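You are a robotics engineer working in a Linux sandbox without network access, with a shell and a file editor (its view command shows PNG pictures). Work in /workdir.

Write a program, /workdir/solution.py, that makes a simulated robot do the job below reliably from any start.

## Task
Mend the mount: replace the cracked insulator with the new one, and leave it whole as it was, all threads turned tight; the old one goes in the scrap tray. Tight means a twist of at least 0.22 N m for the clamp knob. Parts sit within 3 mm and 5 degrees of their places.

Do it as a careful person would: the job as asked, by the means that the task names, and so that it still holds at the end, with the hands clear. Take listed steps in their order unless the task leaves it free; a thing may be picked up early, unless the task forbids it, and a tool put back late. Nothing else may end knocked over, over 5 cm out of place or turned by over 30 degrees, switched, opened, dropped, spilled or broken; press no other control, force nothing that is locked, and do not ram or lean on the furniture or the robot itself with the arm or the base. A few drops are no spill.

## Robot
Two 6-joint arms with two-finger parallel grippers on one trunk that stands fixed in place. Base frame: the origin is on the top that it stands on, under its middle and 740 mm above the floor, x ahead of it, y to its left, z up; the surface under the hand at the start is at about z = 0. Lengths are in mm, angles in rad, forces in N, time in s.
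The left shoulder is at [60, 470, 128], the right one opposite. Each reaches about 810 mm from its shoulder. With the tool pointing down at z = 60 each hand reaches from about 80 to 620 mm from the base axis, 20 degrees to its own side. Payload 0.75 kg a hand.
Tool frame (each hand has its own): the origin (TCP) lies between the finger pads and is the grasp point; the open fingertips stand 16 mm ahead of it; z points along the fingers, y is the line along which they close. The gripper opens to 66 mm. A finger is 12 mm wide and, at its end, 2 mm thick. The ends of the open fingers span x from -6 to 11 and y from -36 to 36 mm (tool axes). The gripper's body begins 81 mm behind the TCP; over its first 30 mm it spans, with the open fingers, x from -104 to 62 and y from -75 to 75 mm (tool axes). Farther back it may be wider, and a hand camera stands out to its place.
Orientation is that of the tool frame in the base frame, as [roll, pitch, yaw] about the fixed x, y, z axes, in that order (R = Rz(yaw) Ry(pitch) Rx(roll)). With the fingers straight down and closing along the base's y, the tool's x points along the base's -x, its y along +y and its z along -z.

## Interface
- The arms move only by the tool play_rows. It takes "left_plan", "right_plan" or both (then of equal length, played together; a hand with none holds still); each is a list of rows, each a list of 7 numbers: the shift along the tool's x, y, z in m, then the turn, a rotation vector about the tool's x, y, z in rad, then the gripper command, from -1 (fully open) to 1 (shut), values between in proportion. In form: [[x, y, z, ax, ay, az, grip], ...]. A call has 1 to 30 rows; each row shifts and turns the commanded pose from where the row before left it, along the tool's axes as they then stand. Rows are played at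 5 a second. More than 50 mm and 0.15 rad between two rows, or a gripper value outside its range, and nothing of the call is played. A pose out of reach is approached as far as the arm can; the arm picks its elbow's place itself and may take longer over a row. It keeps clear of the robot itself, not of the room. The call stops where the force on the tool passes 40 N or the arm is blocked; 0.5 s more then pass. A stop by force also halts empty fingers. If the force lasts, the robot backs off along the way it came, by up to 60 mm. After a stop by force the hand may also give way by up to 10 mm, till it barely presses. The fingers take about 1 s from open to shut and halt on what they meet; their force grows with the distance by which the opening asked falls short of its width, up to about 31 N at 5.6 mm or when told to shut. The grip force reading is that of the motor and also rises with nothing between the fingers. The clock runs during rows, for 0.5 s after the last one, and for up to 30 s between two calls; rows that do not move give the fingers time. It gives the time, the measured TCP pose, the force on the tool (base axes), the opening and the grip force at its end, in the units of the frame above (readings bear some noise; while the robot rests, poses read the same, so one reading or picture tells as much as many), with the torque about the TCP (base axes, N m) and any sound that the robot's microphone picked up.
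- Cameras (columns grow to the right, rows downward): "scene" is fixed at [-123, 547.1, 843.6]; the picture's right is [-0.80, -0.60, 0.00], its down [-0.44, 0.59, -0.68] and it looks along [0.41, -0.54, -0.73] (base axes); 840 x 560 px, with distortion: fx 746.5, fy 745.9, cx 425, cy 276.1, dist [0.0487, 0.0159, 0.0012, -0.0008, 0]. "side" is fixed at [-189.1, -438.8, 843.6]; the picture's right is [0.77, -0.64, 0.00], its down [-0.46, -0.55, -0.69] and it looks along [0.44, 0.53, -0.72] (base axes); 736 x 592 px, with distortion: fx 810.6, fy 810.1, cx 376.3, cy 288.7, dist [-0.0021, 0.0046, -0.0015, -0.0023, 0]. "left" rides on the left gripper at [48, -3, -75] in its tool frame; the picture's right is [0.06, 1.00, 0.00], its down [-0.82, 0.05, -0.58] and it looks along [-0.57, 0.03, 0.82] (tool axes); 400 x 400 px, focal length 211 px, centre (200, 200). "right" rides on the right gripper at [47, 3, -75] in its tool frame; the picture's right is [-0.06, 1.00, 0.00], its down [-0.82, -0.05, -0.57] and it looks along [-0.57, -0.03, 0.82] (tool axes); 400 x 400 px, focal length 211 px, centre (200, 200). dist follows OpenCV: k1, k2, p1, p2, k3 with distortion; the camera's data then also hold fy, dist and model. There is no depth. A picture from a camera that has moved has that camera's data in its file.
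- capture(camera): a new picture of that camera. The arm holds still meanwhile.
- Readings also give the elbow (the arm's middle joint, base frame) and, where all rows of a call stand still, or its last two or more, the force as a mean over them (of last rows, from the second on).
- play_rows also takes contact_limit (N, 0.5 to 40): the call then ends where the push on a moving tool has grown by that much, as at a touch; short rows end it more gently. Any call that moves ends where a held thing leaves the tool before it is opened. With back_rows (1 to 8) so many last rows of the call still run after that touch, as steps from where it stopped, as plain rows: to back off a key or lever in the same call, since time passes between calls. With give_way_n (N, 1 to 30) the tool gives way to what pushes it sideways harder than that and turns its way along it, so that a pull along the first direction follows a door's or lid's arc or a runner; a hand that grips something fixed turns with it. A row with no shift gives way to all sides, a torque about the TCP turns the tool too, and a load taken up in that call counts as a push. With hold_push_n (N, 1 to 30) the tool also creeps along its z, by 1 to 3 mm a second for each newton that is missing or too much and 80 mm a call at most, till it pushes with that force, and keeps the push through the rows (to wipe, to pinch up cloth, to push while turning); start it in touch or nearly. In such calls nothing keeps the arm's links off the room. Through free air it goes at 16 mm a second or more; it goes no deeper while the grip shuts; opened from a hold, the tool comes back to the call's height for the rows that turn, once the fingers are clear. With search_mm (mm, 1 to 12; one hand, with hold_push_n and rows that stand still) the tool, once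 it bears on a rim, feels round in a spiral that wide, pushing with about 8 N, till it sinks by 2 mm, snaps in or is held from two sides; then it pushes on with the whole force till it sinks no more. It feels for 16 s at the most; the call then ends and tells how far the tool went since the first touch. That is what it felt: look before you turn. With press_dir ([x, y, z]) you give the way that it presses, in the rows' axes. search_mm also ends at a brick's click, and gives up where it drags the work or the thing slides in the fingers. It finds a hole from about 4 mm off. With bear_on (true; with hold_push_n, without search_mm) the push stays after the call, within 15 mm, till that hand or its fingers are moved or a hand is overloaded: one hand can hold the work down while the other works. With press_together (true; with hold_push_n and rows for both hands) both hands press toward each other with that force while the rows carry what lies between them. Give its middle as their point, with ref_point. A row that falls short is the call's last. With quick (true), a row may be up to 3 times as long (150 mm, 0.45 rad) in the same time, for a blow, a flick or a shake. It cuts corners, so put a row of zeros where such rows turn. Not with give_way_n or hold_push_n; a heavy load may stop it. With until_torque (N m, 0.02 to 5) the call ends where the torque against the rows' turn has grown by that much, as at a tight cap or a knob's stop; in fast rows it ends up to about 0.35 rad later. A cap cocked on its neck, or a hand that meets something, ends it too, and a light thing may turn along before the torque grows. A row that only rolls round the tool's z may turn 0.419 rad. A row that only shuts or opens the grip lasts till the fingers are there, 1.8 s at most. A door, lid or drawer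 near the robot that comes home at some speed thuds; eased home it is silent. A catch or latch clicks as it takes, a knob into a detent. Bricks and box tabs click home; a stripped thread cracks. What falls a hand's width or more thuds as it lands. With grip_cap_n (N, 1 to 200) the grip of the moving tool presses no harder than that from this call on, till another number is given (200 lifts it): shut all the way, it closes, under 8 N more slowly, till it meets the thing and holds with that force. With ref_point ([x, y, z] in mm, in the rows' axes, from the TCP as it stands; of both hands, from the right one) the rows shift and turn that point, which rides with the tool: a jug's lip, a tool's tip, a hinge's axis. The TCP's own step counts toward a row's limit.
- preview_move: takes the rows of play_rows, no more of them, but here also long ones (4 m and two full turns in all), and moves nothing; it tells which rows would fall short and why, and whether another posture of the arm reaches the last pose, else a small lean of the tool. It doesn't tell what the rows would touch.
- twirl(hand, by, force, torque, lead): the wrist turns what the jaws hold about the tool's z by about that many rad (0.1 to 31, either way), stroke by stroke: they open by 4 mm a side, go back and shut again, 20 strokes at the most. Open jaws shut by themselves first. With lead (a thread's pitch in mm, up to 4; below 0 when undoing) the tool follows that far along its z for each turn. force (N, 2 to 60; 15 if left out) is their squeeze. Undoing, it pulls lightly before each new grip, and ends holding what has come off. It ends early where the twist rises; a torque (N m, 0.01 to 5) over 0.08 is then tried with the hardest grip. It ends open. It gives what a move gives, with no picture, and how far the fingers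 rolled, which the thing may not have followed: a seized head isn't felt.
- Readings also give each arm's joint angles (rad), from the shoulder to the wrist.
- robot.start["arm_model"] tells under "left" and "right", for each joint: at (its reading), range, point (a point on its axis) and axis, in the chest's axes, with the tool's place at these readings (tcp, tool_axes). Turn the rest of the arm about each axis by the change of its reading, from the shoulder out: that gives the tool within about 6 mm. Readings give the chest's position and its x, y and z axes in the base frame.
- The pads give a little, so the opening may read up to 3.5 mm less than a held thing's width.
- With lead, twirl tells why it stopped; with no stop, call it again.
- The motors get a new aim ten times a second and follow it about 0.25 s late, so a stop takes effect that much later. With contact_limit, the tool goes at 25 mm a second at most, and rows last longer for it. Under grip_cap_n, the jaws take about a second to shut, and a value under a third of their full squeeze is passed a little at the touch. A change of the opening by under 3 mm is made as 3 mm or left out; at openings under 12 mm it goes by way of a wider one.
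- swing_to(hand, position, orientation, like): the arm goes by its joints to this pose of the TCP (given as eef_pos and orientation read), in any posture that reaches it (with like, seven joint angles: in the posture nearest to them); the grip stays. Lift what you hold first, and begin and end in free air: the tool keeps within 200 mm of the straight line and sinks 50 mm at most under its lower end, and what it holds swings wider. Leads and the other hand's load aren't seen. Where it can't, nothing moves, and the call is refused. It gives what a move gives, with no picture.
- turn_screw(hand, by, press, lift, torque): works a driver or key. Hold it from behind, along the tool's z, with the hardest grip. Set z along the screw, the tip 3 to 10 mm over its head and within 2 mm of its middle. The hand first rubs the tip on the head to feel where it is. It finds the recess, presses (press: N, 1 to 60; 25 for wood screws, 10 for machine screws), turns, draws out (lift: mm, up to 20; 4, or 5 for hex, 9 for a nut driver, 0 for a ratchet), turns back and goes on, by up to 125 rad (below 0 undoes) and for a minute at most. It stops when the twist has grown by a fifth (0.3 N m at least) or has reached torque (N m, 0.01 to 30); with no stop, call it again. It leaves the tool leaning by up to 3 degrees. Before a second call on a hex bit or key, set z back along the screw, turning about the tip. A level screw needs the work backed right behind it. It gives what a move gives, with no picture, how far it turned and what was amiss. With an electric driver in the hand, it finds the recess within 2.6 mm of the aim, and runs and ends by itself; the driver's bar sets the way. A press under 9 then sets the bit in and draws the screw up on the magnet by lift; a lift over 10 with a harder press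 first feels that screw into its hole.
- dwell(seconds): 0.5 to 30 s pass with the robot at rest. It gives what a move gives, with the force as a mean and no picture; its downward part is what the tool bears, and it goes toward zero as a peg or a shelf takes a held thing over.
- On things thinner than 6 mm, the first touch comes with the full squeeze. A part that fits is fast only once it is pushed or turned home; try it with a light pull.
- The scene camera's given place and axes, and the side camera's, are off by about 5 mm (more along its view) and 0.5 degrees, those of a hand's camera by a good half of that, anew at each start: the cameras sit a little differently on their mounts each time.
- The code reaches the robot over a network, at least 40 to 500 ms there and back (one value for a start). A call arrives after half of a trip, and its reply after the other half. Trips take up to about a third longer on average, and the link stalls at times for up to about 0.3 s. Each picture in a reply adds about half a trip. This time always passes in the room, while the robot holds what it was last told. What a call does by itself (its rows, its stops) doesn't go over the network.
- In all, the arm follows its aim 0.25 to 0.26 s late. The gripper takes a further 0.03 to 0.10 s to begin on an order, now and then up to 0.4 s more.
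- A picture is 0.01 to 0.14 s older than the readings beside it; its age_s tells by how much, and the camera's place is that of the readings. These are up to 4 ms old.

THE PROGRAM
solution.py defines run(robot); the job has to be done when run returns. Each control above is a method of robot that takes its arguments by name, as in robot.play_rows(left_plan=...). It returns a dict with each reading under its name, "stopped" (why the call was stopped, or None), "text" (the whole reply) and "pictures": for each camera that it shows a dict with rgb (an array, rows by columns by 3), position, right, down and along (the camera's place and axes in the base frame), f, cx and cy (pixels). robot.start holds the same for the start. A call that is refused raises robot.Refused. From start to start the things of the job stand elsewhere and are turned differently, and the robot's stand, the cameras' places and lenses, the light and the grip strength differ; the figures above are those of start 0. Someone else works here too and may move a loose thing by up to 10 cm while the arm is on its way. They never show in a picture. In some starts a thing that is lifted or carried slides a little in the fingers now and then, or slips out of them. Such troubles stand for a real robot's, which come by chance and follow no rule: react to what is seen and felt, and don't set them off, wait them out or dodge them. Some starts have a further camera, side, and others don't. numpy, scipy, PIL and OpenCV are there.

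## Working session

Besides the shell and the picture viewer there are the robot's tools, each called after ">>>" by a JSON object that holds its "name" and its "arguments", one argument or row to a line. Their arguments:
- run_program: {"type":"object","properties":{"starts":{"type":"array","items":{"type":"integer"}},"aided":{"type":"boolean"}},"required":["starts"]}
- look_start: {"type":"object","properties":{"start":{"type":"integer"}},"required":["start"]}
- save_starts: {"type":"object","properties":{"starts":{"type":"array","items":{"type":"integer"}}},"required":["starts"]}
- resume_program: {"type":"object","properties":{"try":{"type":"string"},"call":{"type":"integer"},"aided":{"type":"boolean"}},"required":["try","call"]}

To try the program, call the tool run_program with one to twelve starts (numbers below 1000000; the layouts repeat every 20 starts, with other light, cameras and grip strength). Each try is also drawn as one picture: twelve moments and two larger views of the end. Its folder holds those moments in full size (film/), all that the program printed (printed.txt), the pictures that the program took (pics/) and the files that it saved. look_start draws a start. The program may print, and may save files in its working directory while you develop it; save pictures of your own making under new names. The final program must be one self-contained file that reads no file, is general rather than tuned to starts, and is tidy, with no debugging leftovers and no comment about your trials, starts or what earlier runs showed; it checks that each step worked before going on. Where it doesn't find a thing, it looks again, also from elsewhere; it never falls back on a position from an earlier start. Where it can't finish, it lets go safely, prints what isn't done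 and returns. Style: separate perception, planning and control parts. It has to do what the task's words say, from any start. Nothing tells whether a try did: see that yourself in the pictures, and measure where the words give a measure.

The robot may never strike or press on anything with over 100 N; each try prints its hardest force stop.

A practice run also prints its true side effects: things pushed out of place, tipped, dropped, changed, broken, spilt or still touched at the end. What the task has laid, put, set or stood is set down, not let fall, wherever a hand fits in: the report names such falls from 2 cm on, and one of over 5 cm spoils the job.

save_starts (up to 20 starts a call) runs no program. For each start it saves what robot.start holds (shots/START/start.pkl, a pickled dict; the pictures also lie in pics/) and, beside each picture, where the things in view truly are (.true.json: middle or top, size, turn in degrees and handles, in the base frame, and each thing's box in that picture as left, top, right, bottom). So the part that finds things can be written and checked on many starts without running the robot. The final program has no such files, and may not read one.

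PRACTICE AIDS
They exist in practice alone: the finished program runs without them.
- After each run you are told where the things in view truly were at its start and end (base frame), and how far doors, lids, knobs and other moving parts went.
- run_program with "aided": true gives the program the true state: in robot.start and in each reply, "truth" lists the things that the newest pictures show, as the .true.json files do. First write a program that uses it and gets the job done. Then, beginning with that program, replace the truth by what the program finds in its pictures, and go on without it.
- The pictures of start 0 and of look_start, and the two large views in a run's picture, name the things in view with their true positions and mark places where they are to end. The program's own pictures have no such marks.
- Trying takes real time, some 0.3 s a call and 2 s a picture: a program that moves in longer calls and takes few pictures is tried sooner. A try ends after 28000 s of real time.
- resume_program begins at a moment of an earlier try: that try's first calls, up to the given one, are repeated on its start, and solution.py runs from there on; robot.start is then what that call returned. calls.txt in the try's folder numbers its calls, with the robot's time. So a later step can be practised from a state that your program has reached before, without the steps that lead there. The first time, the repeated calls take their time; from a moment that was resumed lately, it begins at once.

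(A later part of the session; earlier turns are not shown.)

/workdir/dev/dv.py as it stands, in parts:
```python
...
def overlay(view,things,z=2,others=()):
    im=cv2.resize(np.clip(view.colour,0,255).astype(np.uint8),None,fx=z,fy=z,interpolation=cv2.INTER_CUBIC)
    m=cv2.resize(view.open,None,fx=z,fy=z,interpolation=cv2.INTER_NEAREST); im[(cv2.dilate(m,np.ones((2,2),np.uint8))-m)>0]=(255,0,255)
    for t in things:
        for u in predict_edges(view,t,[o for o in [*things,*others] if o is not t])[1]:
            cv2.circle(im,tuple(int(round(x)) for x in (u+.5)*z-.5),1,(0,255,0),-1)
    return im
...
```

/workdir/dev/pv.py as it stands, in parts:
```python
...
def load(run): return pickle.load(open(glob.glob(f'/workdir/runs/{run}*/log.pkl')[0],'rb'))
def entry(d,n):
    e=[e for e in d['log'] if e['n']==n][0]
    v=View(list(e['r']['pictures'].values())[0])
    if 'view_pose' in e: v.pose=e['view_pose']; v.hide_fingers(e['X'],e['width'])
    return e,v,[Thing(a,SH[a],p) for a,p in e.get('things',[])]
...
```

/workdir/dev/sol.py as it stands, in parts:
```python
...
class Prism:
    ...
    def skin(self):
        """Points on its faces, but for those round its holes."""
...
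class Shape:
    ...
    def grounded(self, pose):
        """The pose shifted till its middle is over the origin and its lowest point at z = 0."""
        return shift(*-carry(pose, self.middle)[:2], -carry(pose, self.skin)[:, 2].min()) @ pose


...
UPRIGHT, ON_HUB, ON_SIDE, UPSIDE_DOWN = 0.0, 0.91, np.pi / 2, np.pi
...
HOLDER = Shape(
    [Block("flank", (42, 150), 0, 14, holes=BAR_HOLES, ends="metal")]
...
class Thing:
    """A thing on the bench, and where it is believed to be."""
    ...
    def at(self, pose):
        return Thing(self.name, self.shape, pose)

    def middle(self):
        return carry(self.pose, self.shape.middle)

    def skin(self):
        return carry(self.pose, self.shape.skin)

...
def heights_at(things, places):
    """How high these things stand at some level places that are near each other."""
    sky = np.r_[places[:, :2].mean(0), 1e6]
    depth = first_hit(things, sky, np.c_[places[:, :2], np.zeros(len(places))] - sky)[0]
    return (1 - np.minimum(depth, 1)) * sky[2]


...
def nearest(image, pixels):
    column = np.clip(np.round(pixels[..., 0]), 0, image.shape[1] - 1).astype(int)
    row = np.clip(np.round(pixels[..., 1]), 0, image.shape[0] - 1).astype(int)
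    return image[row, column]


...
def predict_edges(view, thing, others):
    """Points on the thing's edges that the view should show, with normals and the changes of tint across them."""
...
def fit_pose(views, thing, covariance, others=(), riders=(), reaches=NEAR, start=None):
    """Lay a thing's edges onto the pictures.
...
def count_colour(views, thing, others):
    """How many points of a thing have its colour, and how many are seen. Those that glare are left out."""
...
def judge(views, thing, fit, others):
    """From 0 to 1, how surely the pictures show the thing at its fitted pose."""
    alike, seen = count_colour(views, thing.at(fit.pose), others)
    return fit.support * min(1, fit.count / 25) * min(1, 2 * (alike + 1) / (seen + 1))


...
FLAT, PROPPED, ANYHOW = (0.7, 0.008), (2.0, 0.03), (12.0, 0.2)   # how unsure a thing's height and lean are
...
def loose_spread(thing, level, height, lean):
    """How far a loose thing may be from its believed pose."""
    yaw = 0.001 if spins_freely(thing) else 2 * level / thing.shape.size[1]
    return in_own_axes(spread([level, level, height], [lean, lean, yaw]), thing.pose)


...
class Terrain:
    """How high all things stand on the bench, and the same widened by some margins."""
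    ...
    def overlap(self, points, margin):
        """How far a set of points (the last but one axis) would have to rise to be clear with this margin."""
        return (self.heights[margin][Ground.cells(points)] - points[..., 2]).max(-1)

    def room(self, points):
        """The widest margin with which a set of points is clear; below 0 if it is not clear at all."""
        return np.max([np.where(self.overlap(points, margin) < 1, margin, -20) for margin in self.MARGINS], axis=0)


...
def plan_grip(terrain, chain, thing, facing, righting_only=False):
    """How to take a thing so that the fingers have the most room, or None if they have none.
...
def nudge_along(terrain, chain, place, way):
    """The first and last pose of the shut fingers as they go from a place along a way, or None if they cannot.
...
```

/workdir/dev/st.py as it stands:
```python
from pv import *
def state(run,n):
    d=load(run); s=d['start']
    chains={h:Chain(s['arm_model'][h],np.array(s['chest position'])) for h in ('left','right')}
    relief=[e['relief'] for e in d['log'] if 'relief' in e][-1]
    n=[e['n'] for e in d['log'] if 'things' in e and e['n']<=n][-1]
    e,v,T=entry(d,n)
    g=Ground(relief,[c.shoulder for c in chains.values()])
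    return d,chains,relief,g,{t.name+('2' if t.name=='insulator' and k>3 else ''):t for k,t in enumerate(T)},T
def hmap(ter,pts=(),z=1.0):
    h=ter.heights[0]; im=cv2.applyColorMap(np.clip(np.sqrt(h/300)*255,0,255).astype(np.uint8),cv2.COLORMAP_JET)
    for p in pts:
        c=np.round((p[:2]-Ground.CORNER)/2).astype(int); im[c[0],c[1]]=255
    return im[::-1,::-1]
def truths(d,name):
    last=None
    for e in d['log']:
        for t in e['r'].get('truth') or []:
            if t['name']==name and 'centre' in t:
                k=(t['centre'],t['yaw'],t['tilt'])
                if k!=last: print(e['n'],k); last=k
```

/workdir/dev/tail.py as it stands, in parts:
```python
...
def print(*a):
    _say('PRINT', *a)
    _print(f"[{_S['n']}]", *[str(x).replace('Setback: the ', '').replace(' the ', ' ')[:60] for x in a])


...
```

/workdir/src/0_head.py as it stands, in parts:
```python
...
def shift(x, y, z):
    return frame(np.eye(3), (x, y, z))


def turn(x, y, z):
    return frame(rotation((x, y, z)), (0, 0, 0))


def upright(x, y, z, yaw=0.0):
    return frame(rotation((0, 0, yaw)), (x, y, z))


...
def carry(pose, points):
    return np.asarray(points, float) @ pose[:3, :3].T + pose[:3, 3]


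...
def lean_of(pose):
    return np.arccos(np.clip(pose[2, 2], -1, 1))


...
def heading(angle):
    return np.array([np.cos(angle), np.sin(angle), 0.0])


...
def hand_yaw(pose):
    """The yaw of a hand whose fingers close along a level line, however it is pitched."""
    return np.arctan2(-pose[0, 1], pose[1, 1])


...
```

View /workdir/v/m.png

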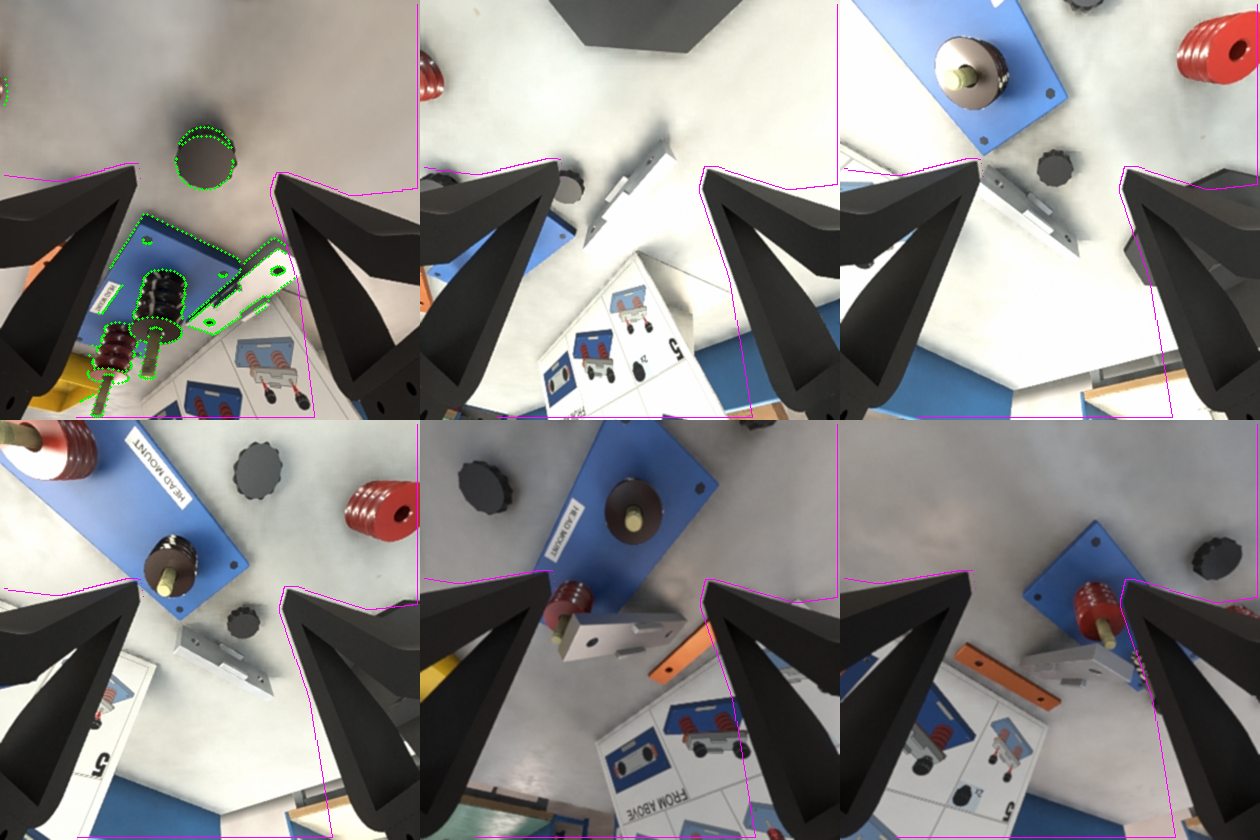

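```bash
cd /workdir/dev; cat > t16.py <<'E'
from st import *
ims=[]
d=load('030_start56'); S=HOLDER
V=[]
for n in (187,189,191,193,195,197,199,201):
    e,v,T=entry(d,n); others=[x for x in T if x.name!='holder']
    res=[]
    for sg in (1,-1):
        t=Thing('h',S,upright(233.3,290.2,0,np.radians(12))@S.grounded(turn(0,sg*ON_SIDE,0)))
        f=fit_pose([v],t,loose_spread(t,6,*FLAT),others)
        cc=count_colour([v],t.at(f.pose),others)
        pts,px,nm,ch=predict_edges(v,t.at(f.pose),others)
        blown=np.minimum(nearest(v.colour,px+2*nm).min(1),nearest(v.colour,px-2*nm).min(1))>238
        res.append(f'sup {f.support:.2f}/{f.count} blown {blown.sum()}/{len(px)} col {cc[0]:.0f}/{cc[1]:.0f} J {judge([v],t,f,others):.2f} {carry(f.pose,S.middle).round()}')
        if sg==-1 and n in (189,191,195): ims.append(overlay(v,[t.at(f.pose)],2.5)[250:680,300:730])
    print(n,res)
cv2.imwrite('/workdir/v/m.png',np.hstack(ims)[...,::-1])
d,chains,relief,g,N,T=state('030_start54',225)
t=N['holder']; ter=Terrain(g,[x for x in T if x is not t]); c=chains['left']
print(t.middle(),lean_of(t.pose))
for a in range(4):
    way=heading(hand_yaw(t.pose)+a*np.pi/2); out=[]
    for dist in (15,30,45,90,150,195):
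        sw=t.skin()+np.linspace(0,dist,12)[:,None,None]*way
        fr=t.at(shift(*(t.middle()+dist*way)[:2],0)@t.shape.grounded(upright(0,0,0,hand_yaw(t.pose))))
        top=np.r_[t.middle()[:2], heights_at([t], t.middle()[None])[0] + 12]
        out.append((int(ter.overlap(sw,0).max()),int(ter.room(fr.skin())),bool(nudge_along(ter,c,top,min(100,dist+12)*way)),bool(plan_grip(ter,c,fr,0))))
    print(way.round(1),round(ter.overlap(t.skin(),0)),' '.join(f'{o[0]},{o[1]},{"nN"[o[2]]}{"gG"[o[3]]}' for o in out))
E
python t16.py
```

```text
187 ['sup 0.67/70 blown 13/103 col 220/225 J 0.67 [226. 303.  21.]', 'sup 0.54/49 blown 22/91 col 217/220 J 0.54 [233. 292.  21.]']
189 ['sup 0.34/50 blown 30/144 col 228/231 J 0.34 [229. 298.  21.]', 'sup 0.54/79 blown 36/147 col 227/231 J 0.54 [233. 292.  21.]']
191 ['sup 0.42/62 blown 15/151 col 196/236 J 0.42 [234. 283.  21.]', 'sup 0.76/111 blown 14/146 col 218/237 J 0.76 [234. 291.  21.]']
193 ['sup 0.43/64 blown 30/149 col 232/237 J 0.43 [233. 290.  21.]', 'sup 0.57/87 blown 35/153 col 225/231 J 0.57 [233. 291.  21.]']
195 ['sup 0.44/61 blown 0/139 col 218/237 J 0.44 [234. 291.  21.]', 'sup 0.64/94 blown 0/146 col 222/237 J 0.64 [233. 291.  21.]']
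197 ['sup 0.60/63 blown 5/105 col 187/231 J 0.60 [235. 291.  21.]', 'sup 0.93/93 blown 0/100 col 203/225 J 0.93 [233. 291.  21.]']
199 ['sup 0.38/54 blown 39/142 col 226/231 J 0.38 [233. 292.  21.]', 'sup 0.61/90 blown 31/148 col 227/231 J 0.61 [234. 290.  21.]']
201 ['sup 0.45/69 blown 0/155 col 214/237 J 0.45 [235. 292.  21.]', 'sup 0.66/102 blown 0/155 col 217/237 J 0.66 [233. 291.  21.]']
[311.17686589 136.64548456  11.        ] 0.0
[-1.  0.  0.] 19 18,-20,nG 18,-20,nG 60,-20,nG 89,-20,nG 89,-20,nG 89,-20,nG
[-0. -1.  0.] 19 18,-20,ng 18,-20,ng 18,-20,ng 18,-20,ng 18,2,ng 18,2,ng
[ 1. -0.  0.] 19 47,-20,ng 72,-20,ng 101,-20,ng 178,-20,ng 239,-20,ng 239,-20,ng
[0. 1. 0.] 19 18,-20,ng 18,-20,ng 18,-20,nG 18,-20,nG 18,-20,nG 18,16,nG
```

View /workdir/v/m.png

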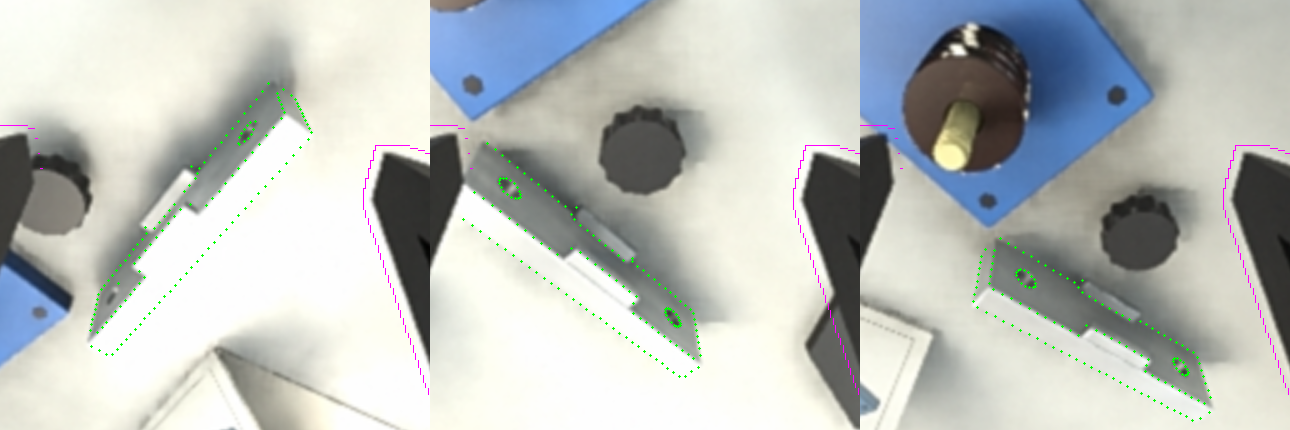

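```bash
cd /workdir; ls; wc src/*; cat dev/build.py; cat src/0_head.py src/1_shapes.py
```

```text
dev
pics
runs
shots
solution.py
src
start0
tools_list.py
v
   224    958   7783 src/0_head.py
   254   1583  12230 src/1_shapes.py
   386   2559  21085 src/2_perception.py
   298   1965  16231 src/3_observer.py
   311   2075  15747 src/4_planning.py
   208   1231  10500 src/5_control.py
   646   3156  30174 src/6_job.py
  2327  13527 113750 total
import glob,sys
src=''.join(open(f).read() for f in sorted(glob.glob('/workdir/src/[0-9]_*.py'))).rstrip()+'\n'
open('/workdir/dev/sol.py','w').write(src)
if len(sys.argv)>1:
    out=src
    if sys.argv[1]!='final': out+='\n\n'+open('/workdir/dev/tail.py').read()
    if sys.argv[1] in ('inject','drill'):
        out+=open('/workdir/dev/inject.py').read().replace('SALT_',sys.argv[2]).replace('MOST_',sys.argv[3]).replace('CHANCE_',sys.argv[4] if len(sys.argv)>4 else "dict(knob=.35,holder=.35,bar=.35,insulator=.35)")
    if sys.argv[1]=='drill': out+=open('/workdir/dev/drill.py').read()
    open('/workdir/solution.py','w').write(out)
"""Replace the cracked insulator of the electrode mount.

The mount is a plate with two studs. Each stud bears an insulator, both pass
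through the feed bar and the holder, and a knob clamps each of them.

Parts of this file: geometry, shapes, perception, planning, control, the job.
Lengths are in mm and angles in rad. Poses are 4 x 4 matrices in the base frame.
"""
import re
from collections import namedtuple
from contextlib import contextmanager
from functools import lru_cache, partial
from itertools import product

import cv2
import numpy as np
from scipy import ndimage
from scipy.optimize import least_squares
from scipy.spatial.transform import Rotation


# =============================================================================
# Geometry
# =============================================================================

def rotation(vector):
    return cv2.Rodrigues(np.asarray(vector, float))[0]


def rotation_vector(matrix):
    return Rotation.from_matrix(matrix).as_rotvec()


def squared_up(axes):
    """The rotation whose columns are nearest to these three axes."""
    u, _, v = np.linalg.svd(np.array(axes, float).T)
    return u @ v


def frame(axes, origin):
    pose = np.eye(4)
    pose[:3, :3], pose[:3, 3] = axes, origin
    return pose


def shift(x, y, z):
    return frame(np.eye(3), (x, y, z))


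def turn(x, y, z):
    return frame(rotation((x, y, z)), (0, 0, 0))


def upright(x, y, z, yaw=0.0):
    return frame(rotation((0, 0, yaw)), (x, y, z))


def inverse(pose):
    return frame(pose[:3, :3].T, -pose[:3, :3].T @ pose[:3, 3])


def carry(pose, points):
    return np.asarray(points, float) @ pose[:3, :3].T + pose[:3, 3]


def from_twist(twist):
    return frame(rotation(twist[3:]), twist[:3])


def to_twist(pose):
    return np.r_[pose[:3, 3], rotation_vector(pose[:3, :3])]


def nudged(pose, twist):
    """The pose shifted and turned about its own origin, along the base axes."""
    return frame(rotation(twist[3:]) @ pose[:3, :3], pose[:3, 3] + twist[:3])


def between(start, end, share):
    """The pose at that share of the straight way from start to end."""
    return start @ from_twist(share * to_twist(inverse(start) @ end))


def yaw_of(pose):
    return np.arctan2(pose[1, 0], pose[0, 0])


def lean_of(pose):
    return np.arccos(np.clip(pose[2, 2], -1, 1))


def wrapped(angle, period=2 * np.pi):
    return (angle + period / 2) % period - period / 2


def heading(angle):
    return np.array([np.cos(angle), np.sin(angle), 0.0])


def apart(first, second):
    """Level distance between two poses."""
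    return np.linalg.norm(first[:2, 3] - second[:2, 3])


def distance_to_ways(point, start, ends):
    """Level distance of a point from each straight way between a start and these ends."""
    offset, ways = (point - start)[:2], (ends - start)[:, :2]
    shares = np.clip(ways @ offset / ((ways ** 2).sum(1) + 1e-9), 0, 1)
    return np.linalg.norm(offset - shares[:, None] * ways, axis=1)


def unit(vectors):
    return vectors / (np.linalg.norm(vectors, axis=-1, keepdims=True) + 1e-12)


def spread(*deviations):
    """A covariance matrix with these standard deviations."""
    return np.diag(np.square(np.hstack(deviations).astype(float)))


def in_own_axes(covariance, pose):
    """The covariance of a pose's shift and turn, restated from the axes that it is given in to its own."""
    axes = np.kron(np.eye(2), pose[:3, :3].T)
    return axes @ covariance @ axes.T


FINGERS_DOWN = turn(0, np.pi, 0)


def hand_down(x, y, z, yaw):
    return upright(x, y, z, yaw) @ FINGERS_DOWN


def tilt_of(hand):
    """How far the fingers are from pointing straight down."""
    return np.pi - lean_of(hand)


def hand_yaw(pose):
    """The yaw of a hand whose fingers close along a level line, however it is pitched."""
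    return np.arctan2(-pose[0, 1], pose[1, 1])


def raised(pose, by):
    return shift(0, 0, by) @ pose


def at_height(pose, z):
    return raised(pose, z - pose[2, 3])


class Chain:
    """The joints of one arm, as the robot's own model has them."""

    REACH, NEAREST, MOST_SPIN = 585.0, 145.0, 2.85
    # Points of the hand, and how far the robot keeps each from the foot of the arm's stand.
    GUARDED = np.array([(0, 37, -6), (0, -37, -6), (0, 22, -99), (0, -22, -99)])
    KEPT_OFF = np.array([139.0, 139.0, 182.0, 182.0])

    def __init__(self, model, chest):
        moving = [number for number, (low, high) in enumerate(model["range"]) if high > low]
        self.rest = np.array(model["at"])[moving]
        self.pivots = np.array(model["point"])[moving] + chest
        self.axes = unit(np.array(model["axis"])[moving])
        self.tool = frame(squared_up(model["tool_axes"]), np.array(model["tcp"]) + chest)
        self.shoulder = self.pivots[1]
        self.hand_length = np.linalg.norm(self.tool[:3, 3] - self.pivots[4])
        self.foot, self.caution = np.r_[self.shoulder[:2], 17], 4.0

    def forward(self, joints):
        """The tool's pose, and how it moves with each joint."""
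        pose, axes, pivots = np.eye(4), [], []
        for axis, pivot, angle in zip(self.axes, self.pivots, joints - self.rest):
            axes.append(pose[:3, :3] @ axis)
            pivots.append(carry(pose, pivot))
            turned = rotation(axis * angle)
            pose = pose @ frame(turned, pivot - turned @ pivot)
        pose = pose @ self.tool
        return pose, np.c_[np.cross(axes, pose[:3, 3] - pivots), axes].T

    def solve(self, goal):
        """The joint angles for a pose, with the elbow up and the wrist not flipped."""
        joints = self.rest.copy()
        joints[0] = self.bearing(goal[:3, 3]) * np.sign(self.axes[0, 2])
        joints[5] = -self.spin(goal[:3, 3], hand_yaw(goal)) * np.sign(self.axes[5] @ self.tool[:3, 2])
        for _ in range(40):
            pose, slopes = self.forward(joints)
            miss = np.r_[goal[:3, 3] - pose[:3, 3], rotation_vector(goal[:3, :3] @ pose[:3, :3].T)]
            step = np.linalg.lstsq(slopes, miss, rcond=None)[0]
            joints += step / max(1, abs(step).max() / 0.3)
            if abs(step).max() < 1e-4:
                break
        return joints

    def bearing(self, points):
        return np.arctan2(points[..., 1] - self.shoulder[1], points[..., 0] - self.shoulder[0])

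    def spin(self, points, yaw):
        """How far the last joint has to roll for a hand at these points to have this yaw."""
        return wrapped(yaw - self.bearing(points))

    def slack(self, points, fingers=(0, 0, -1)):
        """How far within the arm's reach these places of the TCP are; below 0 they are out of it."""
        wrist = points - self.hand_length * np.asarray(fingers) - self.shoulder
        return np.minimum(self.REACH - np.linalg.norm(wrist, axis=-1),
                          np.linalg.norm(wrist[..., :2], axis=-1) - self.NEAREST)

    def lifted(self, pose, z):
        """The pose raised to this height, or as near to it as the arm reaches."""
        wrist = pose[:3, 3] - self.hand_length * pose[:3, 2] - self.shoulder
        headroom = np.sqrt(max(0, self.REACH ** 2 - wrist[:2] @ wrist[:2])) - wrist[2]
        return raised(pose, max(0, min(z - pose[2, 3], headroom)))

    def can_take(self, pose):
        """Whether the hand gets to this pose, off the stand, with the wrist neither at a stop nor nearly straight."""
        clearance = np.linalg.norm(carry(pose, self.GUARDED) - self.foot, axis=1) - self.KEPT_OFF
        if self.slack(pose[:3, 3], pose[:3, 2]) < 0 or clearance.min() < self.caution:
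            return False
        if tilt_of(pose) < 0.1:
            return abs(self.spin(pose[:3, 3], hand_yaw(pose))) < self.MOST_SPIN
        twist, bend, spin = self.solve(pose)[3:]
        return abs(twist) < 1.2 and 0.5 < bend < 2.0 and abs(spin) < self.MOST_SPIN


# =============================================================================
# Shapes: what the things look like, each with its origin under its middle
# =============================================================================

# Colour of each stuff beside the bench: red over green, green over blue, brightness.
TINTS = {
    "bench": (0.0, 0.0, 0.0), "blue": (-0.10, -0.22, -0.09), "label": (0.0, 0.0, 0.04),
    "bolt": (-0.02, -0.07, -0.18), "brass": (0.0, 0.10, -0.04), "copper": (0.22, 0.11, -0.05),
    "red": (0.35, 0.0, -0.15), "black": (0.0, 0.0, -0.22), "metal": (0.0, 0.0, 0.02),
    "yellow": (0.10, 0.32, -0.02), "shade": (0.0, 0.0, -0.28), "glaze": (0.0, 0.0, 0.0), "flank": (0.0, 0.0, -0.02),
}
STUFFS = list(TINTS)
GLAZE = STUFFS.index("glaze")     # mirrors the lamps, so it may have any tint
COPPER = STUFFS.index("copper")   # turns nearly white where a lamp shines back
TINT_TABLE = np.array(list(TINTS.values()))
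GLARE_TABLE = np.array(list({**TINTS, "copper": (0.04, 0.07, 0.06)}.values()))


def circle_span(origin, rays, centre, radius, taper=0.0):
    """Where rays enter and leave an upright, endless cylinder or cone with this radius at their origin's height."""
    offset, growth = origin[:2] - centre, taper * rays[:, 2]
    a = (rays[:, :2] ** 2).sum(1) - growth ** 2 + 1e-12
    b = rays[:, :2] @ offset - radius * growth
    square = b * b - a * (offset @ offset - radius ** 2)
    root = np.sqrt(np.maximum(square, 0))
    enter, leave = np.where(square > 0, (-b - root) / a, np.inf), (-b + root) / a
    return np.where((a < 0) & (growth < 0), -np.inf, enter), np.where((a < 0) & (growth > 0), np.inf, leave)


def slab_span(origin, rays, low, high):
    """Where rays enter and leave the space between two values of one coordinate."""
    rays = np.where(abs(rays) < 1e-9, 1e-9, rays)
    first, second = (low - origin) / rays, (high - origin) / rays
    return np.minimum(first, second), np.maximum(first, second)


def ring(centre, radius, z, step):
    count = max(10, int(2 * np.pi * radius / step))
    angles = np.arange(count) * 2 * np.pi / count
    cos, sin, zero = np.cos(angles), np.sin(angles), np.zeros(count)
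    return np.c_[centre[0] + radius * cos, centre[1] + radius * sin, zero + z], np.c_[-sin, cos, zero]


def line(start, end, step):
    start, end = np.asarray(start, float), np.asarray(end, float)
    count = max(1, int(np.linalg.norm(end - start) / step))
    shares = (np.arange(count)[:, None] + 0.5) / count
    return start + shares * (end - start), np.tile(unit(end - start), (count, 1))


def sheet(x_span, y_span, z, step=9.0):
    """Points that cover a rectangle."""
    xs, ys = (np.linspace(low, high, 2 + int((high - low) / step)) for low, high in (x_span, y_span))
    return np.array([(x, y, z) for x in xs for y in ys])


class Prism:
    """An upright solid with holes through it. Only a crisp one has edges to measure."""

    def __init__(self, stuff, low, high, at=(0, 0), holes=(), crisp=True, ends=None):
        self.stuff, self.ends, self.low, self.high = STUFFS.index(stuff), STUFFS.index(ends or stuff), low, high
        self.at, self.holes, self.crisp = np.array(at, float), holes, crisp

    def hit(self, origin, rays):
        """How far along each ray it is met, and the stuff seen there."""
        side_in, side_out = self.span(origin, rays)
        cap_in, cap_out = slab_span(origin[2], rays[:, 2], self.low, self.high)
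        enter, leave = np.maximum(side_in, cap_in), np.minimum(side_out, cap_out)
        depth = np.where((enter < leave) & (enter > 0), enter, np.inf)
        stuff = np.where(cap_in > side_in, self.ends, self.stuff)
        for centre in self.holes:
            hole_in, hole_out = circle_span(origin, rays, np.array(centre), HOLE_RADIUS)
            inside = (hole_in < depth) & (depth < hole_out)
            depth = np.where(inside, np.where(hole_out < leave, hole_out, np.inf), depth)
            stuff[inside] = STUFFS.index("shade")
        return depth, stuff

    def edges(self, eye, step):
        """Points and tangents of the lines that may show as edges from the eye."""
        face = self.high if eye[2] > self.high else self.low
        rims = [ring(centre, HOLE_RADIUS, face, step / 2) for centre in self.holes]
        return rims + self.outline(eye, step)

    def skin(self):
        """Points on its faces, but for those round its holes."""
        levels = np.linspace(self.low, self.high, 2 + int((self.high - self.low) / 15))
        points = np.vstack([self.section(z) for z in levels])
        for centre in self.holes:
            points = points[np.linalg.norm(points[:, :2] - centre, axis=1) > 2 * HOLE_RADIUS]
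        return points


class Block(Prism):
    def __init__(self, stuff, size, low, high, **more):
        super().__init__(stuff, low, high, **more)
        self.half = np.array(size) / 2

    def span(self, origin, rays):
        enter, leave = slab_span(origin[:2], rays[:, :2], self.at - self.half, self.at + self.half)
        return enter.max(1), leave.min(1)

    def section(self, z):
        return sheet(*np.c_[self.at - self.half, self.at + self.half], z)

    def outline(self, eye, step):
        corners = self.at + self.half * np.array([(-1, -1), (1, -1), (1, 1), (-1, 1)])
        levels = (self.low, self.high) if self.high - self.low > 1 else (self.high,)
        lines = [line((*corners[k - 1], z), (*corners[k], z), step) for k in range(4) for z in levels]
        return lines + [line((*corner, self.low), (*corner, self.high), step) for corner in corners]


class Post(Prism):
    """A cylinder, or a cone whose radius grows by taper with the height."""

    def __init__(self, stuff, radius, low, high, taper=0.0, **more):
        super().__init__(stuff, low, high, **more)
        self.radius, self.taper = radius, taper

    def radius_at(self, z):
        return self.radius + self.taper * (z - self.low)

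    def span(self, origin, rays):
        return circle_span(origin, rays, self.at, self.radius_at(origin[2]), self.taper)

    def section(self, z):
        return ring(self.at, self.radius_at(z), z, 5)[0]

    def outline(self, eye, step):
        levels = (self.low, self.high) if self.high - self.low > 1 else (self.high,)
        lines = [ring(self.at, self.radius_at(z), z, min(step, self.radius / 3)) for z in levels]
        offset = eye[:2] - self.at
        if np.linalg.norm(offset) > abs(self.radius_at(eye[2])) and len(levels) > 1:
            for side in (-1, 1):
                way = heading(np.arctan2(offset[1], offset[0])
                              + side * np.arccos(self.radius_at(eye[2]) / np.linalg.norm(offset)))
                lines.append(line(*(np.r_[self.at, z] + self.radius_at(z) * way for z in levels), step))
        return lines


class Shape:
    """A thing's solids and its size: across (x), along (y) and upward (z).

    Rests are the angles about x at which it may lie, and edge_rests those about y. Grip_z is the height of the TCP
    when it is held upright, and holds are the places along it at which it hangs in the fingers without turning.
    Roughness is how far its true outline strays from that of its solids.
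    """

    def __init__(self, solids, size, rests=(0,), grip_z=None, holds=(0,), edge_rests=(), is_round=False, roughness=0.0):
        self.solids, self.size, self.rests, self.edge_rests = solids, np.array(size), rests, edge_rests
        self.grip_z, self.holds, self.is_round, self.roughness = grip_z, holds, is_round, roughness
        self.middle = np.array([0, 0, size[2] / 2])
        self.skin = np.unique(np.vstack([solid.skin() for solid in solids]).round(2), axis=0)
        self.radius = np.linalg.norm(self.skin - self.middle, axis=1).max() + 1

    def grounded(self, pose):
        """The pose shifted till its middle is over the origin and its lowest point at z = 0."""
        return shift(*-carry(pose, self.middle)[:2], -carry(pose, self.skin)[:, 2].min()) @ pose


HOLE_RADIUS = 5.9
RIB, GROOVE = 20.5, 14.6   # radii of an insulator
STUD_PLACES = (-55.0, 55.0)
BAR_HOLES = [(0, y) for y in STUD_PLACES]
PLATE_TOP, BAR_SEAT, HOLDER_SEAT, KNOB_SEAT, STUD_TOP = 15.0, 60.0, 68.0, 82.0, 90.5
TRAY_FLOOR = 4.0
UPRIGHT, ON_HUB, ON_SIDE, UPSIDE_DOWN = 0.0, 0.91, np.pi / 2, np.pi


def insulator(stuff):
    levels, radii = np.linspace(0, 45, 9), np.resize((RIB, GROOVE), 9)
    tapers = np.diff(radii) / np.diff(levels)
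    cones = [Post(stuff, *sizes, holes=[(0, 0)], ends="glaze") for sizes in zip(radii, levels, levels[1:], tapers)]
    return Shape(cones, (41, 41, 45), (UPRIGHT, ON_SIDE), 43.0, is_round=True)


PLATE = Shape(
    [Block("blue", (100, 220), 0, PLATE_TOP), Block("label", (13, 61), PLATE_TOP, 15.2, at=(-40, 0))]
    + [Post("bolt", 3.7, PLATE_TOP, 15.4, at=(x, y)) for x in (-38, 38) for y in (-98, 98)]
    + [Post("brass", 5.0, PLATE_TOP, STUD_TOP - 0.7, at=(0, y)) for y in STUD_PLACES],
    (100, 220, PLATE_TOP))
SOUND_INSULATOR, CRACKED_INSULATOR = insulator("red"), insulator("black")
BAR = Shape(
    [Block("copper", (30, 170), 0, 8, holes=BAR_HOLES)],
    (30, 170, 8), (UPRIGHT,), 17.5, (0, -15, 15, -30, 30), (ON_SIDE,))
HOLDER = Shape(
    [Block("flank", (42, 150), 0, 14, holes=BAR_HOLES, ends="metal")]
    + [Block("flank", (5, 40), 14, 22, at=(x, 0), ends="metal") for x in (-18.5, 18.5)],
    (42, 150, 22), (UPRIGHT, ON_SIDE, UPSIDE_DOWN), 18.5, (0, -30, 30, -45, 45, -60, 60), (ON_SIDE, -ON_SIDE))
KNOB = Shape([Post("black", 18.0, 10, 24, taper=-0.065, ends="glaze"), Post("black", 10.0, 0, 10, crisp=False)],
             (36, 36, 24), (UPRIGHT, ON_HUB, ON_SIDE, UPSIDE_DOWN), 22.0, is_round=True, roughness=0.5)
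TRAY = Shape(
    [Block("yellow", (117, 147), 0, TRAY_FLOOR)]
    + [Block("yellow", (5, 147), 0, 34.5, at=(x, 0)) for x in (-56, 56)]
    + [Block("yellow", (117, 5), 0, 34.5, at=(0, y)) for y in (-71, 71)],
    (120, 150, 35))


class Thing:
    """A thing on the bench, and where it is believed to be."""

    def __init__(self, name, shape, pose=None):
        self.name, self.shape, self.pose = name, shape, np.eye(4) if pose is None else pose
        self.seat = None         # its pose on the mount, if it is a part of it
        self.mounted = False     # it is on the studs
        self.lost = False        # it is no longer at its pose
        self.last_grasp = None   # how a long part was held when it came off

    def at(self, pose):
        return Thing(self.name, self.shape, pose)

    def middle(self):
        return carry(self.pose, self.shape.middle)

    def skin(self):
        return carry(self.pose, self.shape.skin)

    def top(self):
        return self.skin()[:, 2].max()

    def bottom(self):
        return self.skin()[:, 2].min()


def gap_between(first, second):
    return np.linalg.norm(first.skin()[:, None] - second.skin(), axis=-1).min()


def first_hit(things, eye, rays):
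    """For each ray: how far it gets, the stuff that it meets and the number of the thing (-1: none)."""
    depth, ways = np.full(len(rays), np.inf), unit(rays)
    stuff, owner = np.zeros(len(rays), int), np.full(len(rays), -1)
    for number, thing in enumerate(things):
        near = np.flatnonzero(np.linalg.norm(np.cross(ways, thing.middle() - eye), axis=1) < thing.shape.radius)
        local_eye, local_rays = carry(inverse(thing.pose), eye), rays[near] @ thing.pose[:3, :3]
        for solid in thing.shape.solids if len(near) else []:
            met, seen = solid.hit(local_eye, local_rays)
            nearer = met < depth[near]
            depth[near[nearer]], stuff[near[nearer]], owner[near[nearer]] = met[nearer], seen[nearer], number
    return depth, stuff, owner


def heights_at(things, places):
    """How high these things stand at some level places that are near each other."""
    sky = np.r_[places[:, :2].mean(0), 1e6]
    depth = first_hit(things, sky, np.c_[places[:, :2], np.zeros(len(places))] - sky)[0]
    return (1 - np.minimum(depth, 1)) * sky[2]


def finger_outline(side, width):
    """Corners of a finger in the tool frame, as its camera sees it: back, tip, tip, root."""
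    corners = np.array([(13.7, 14.9, -14), (7.4, 2.7, 16), (7.4, 0, 16), (-2.1, 0, 16), (-14.5, 2.9, -24)])
    return (corners + (0, width / 2, 0)) * (1, side, 1)
```

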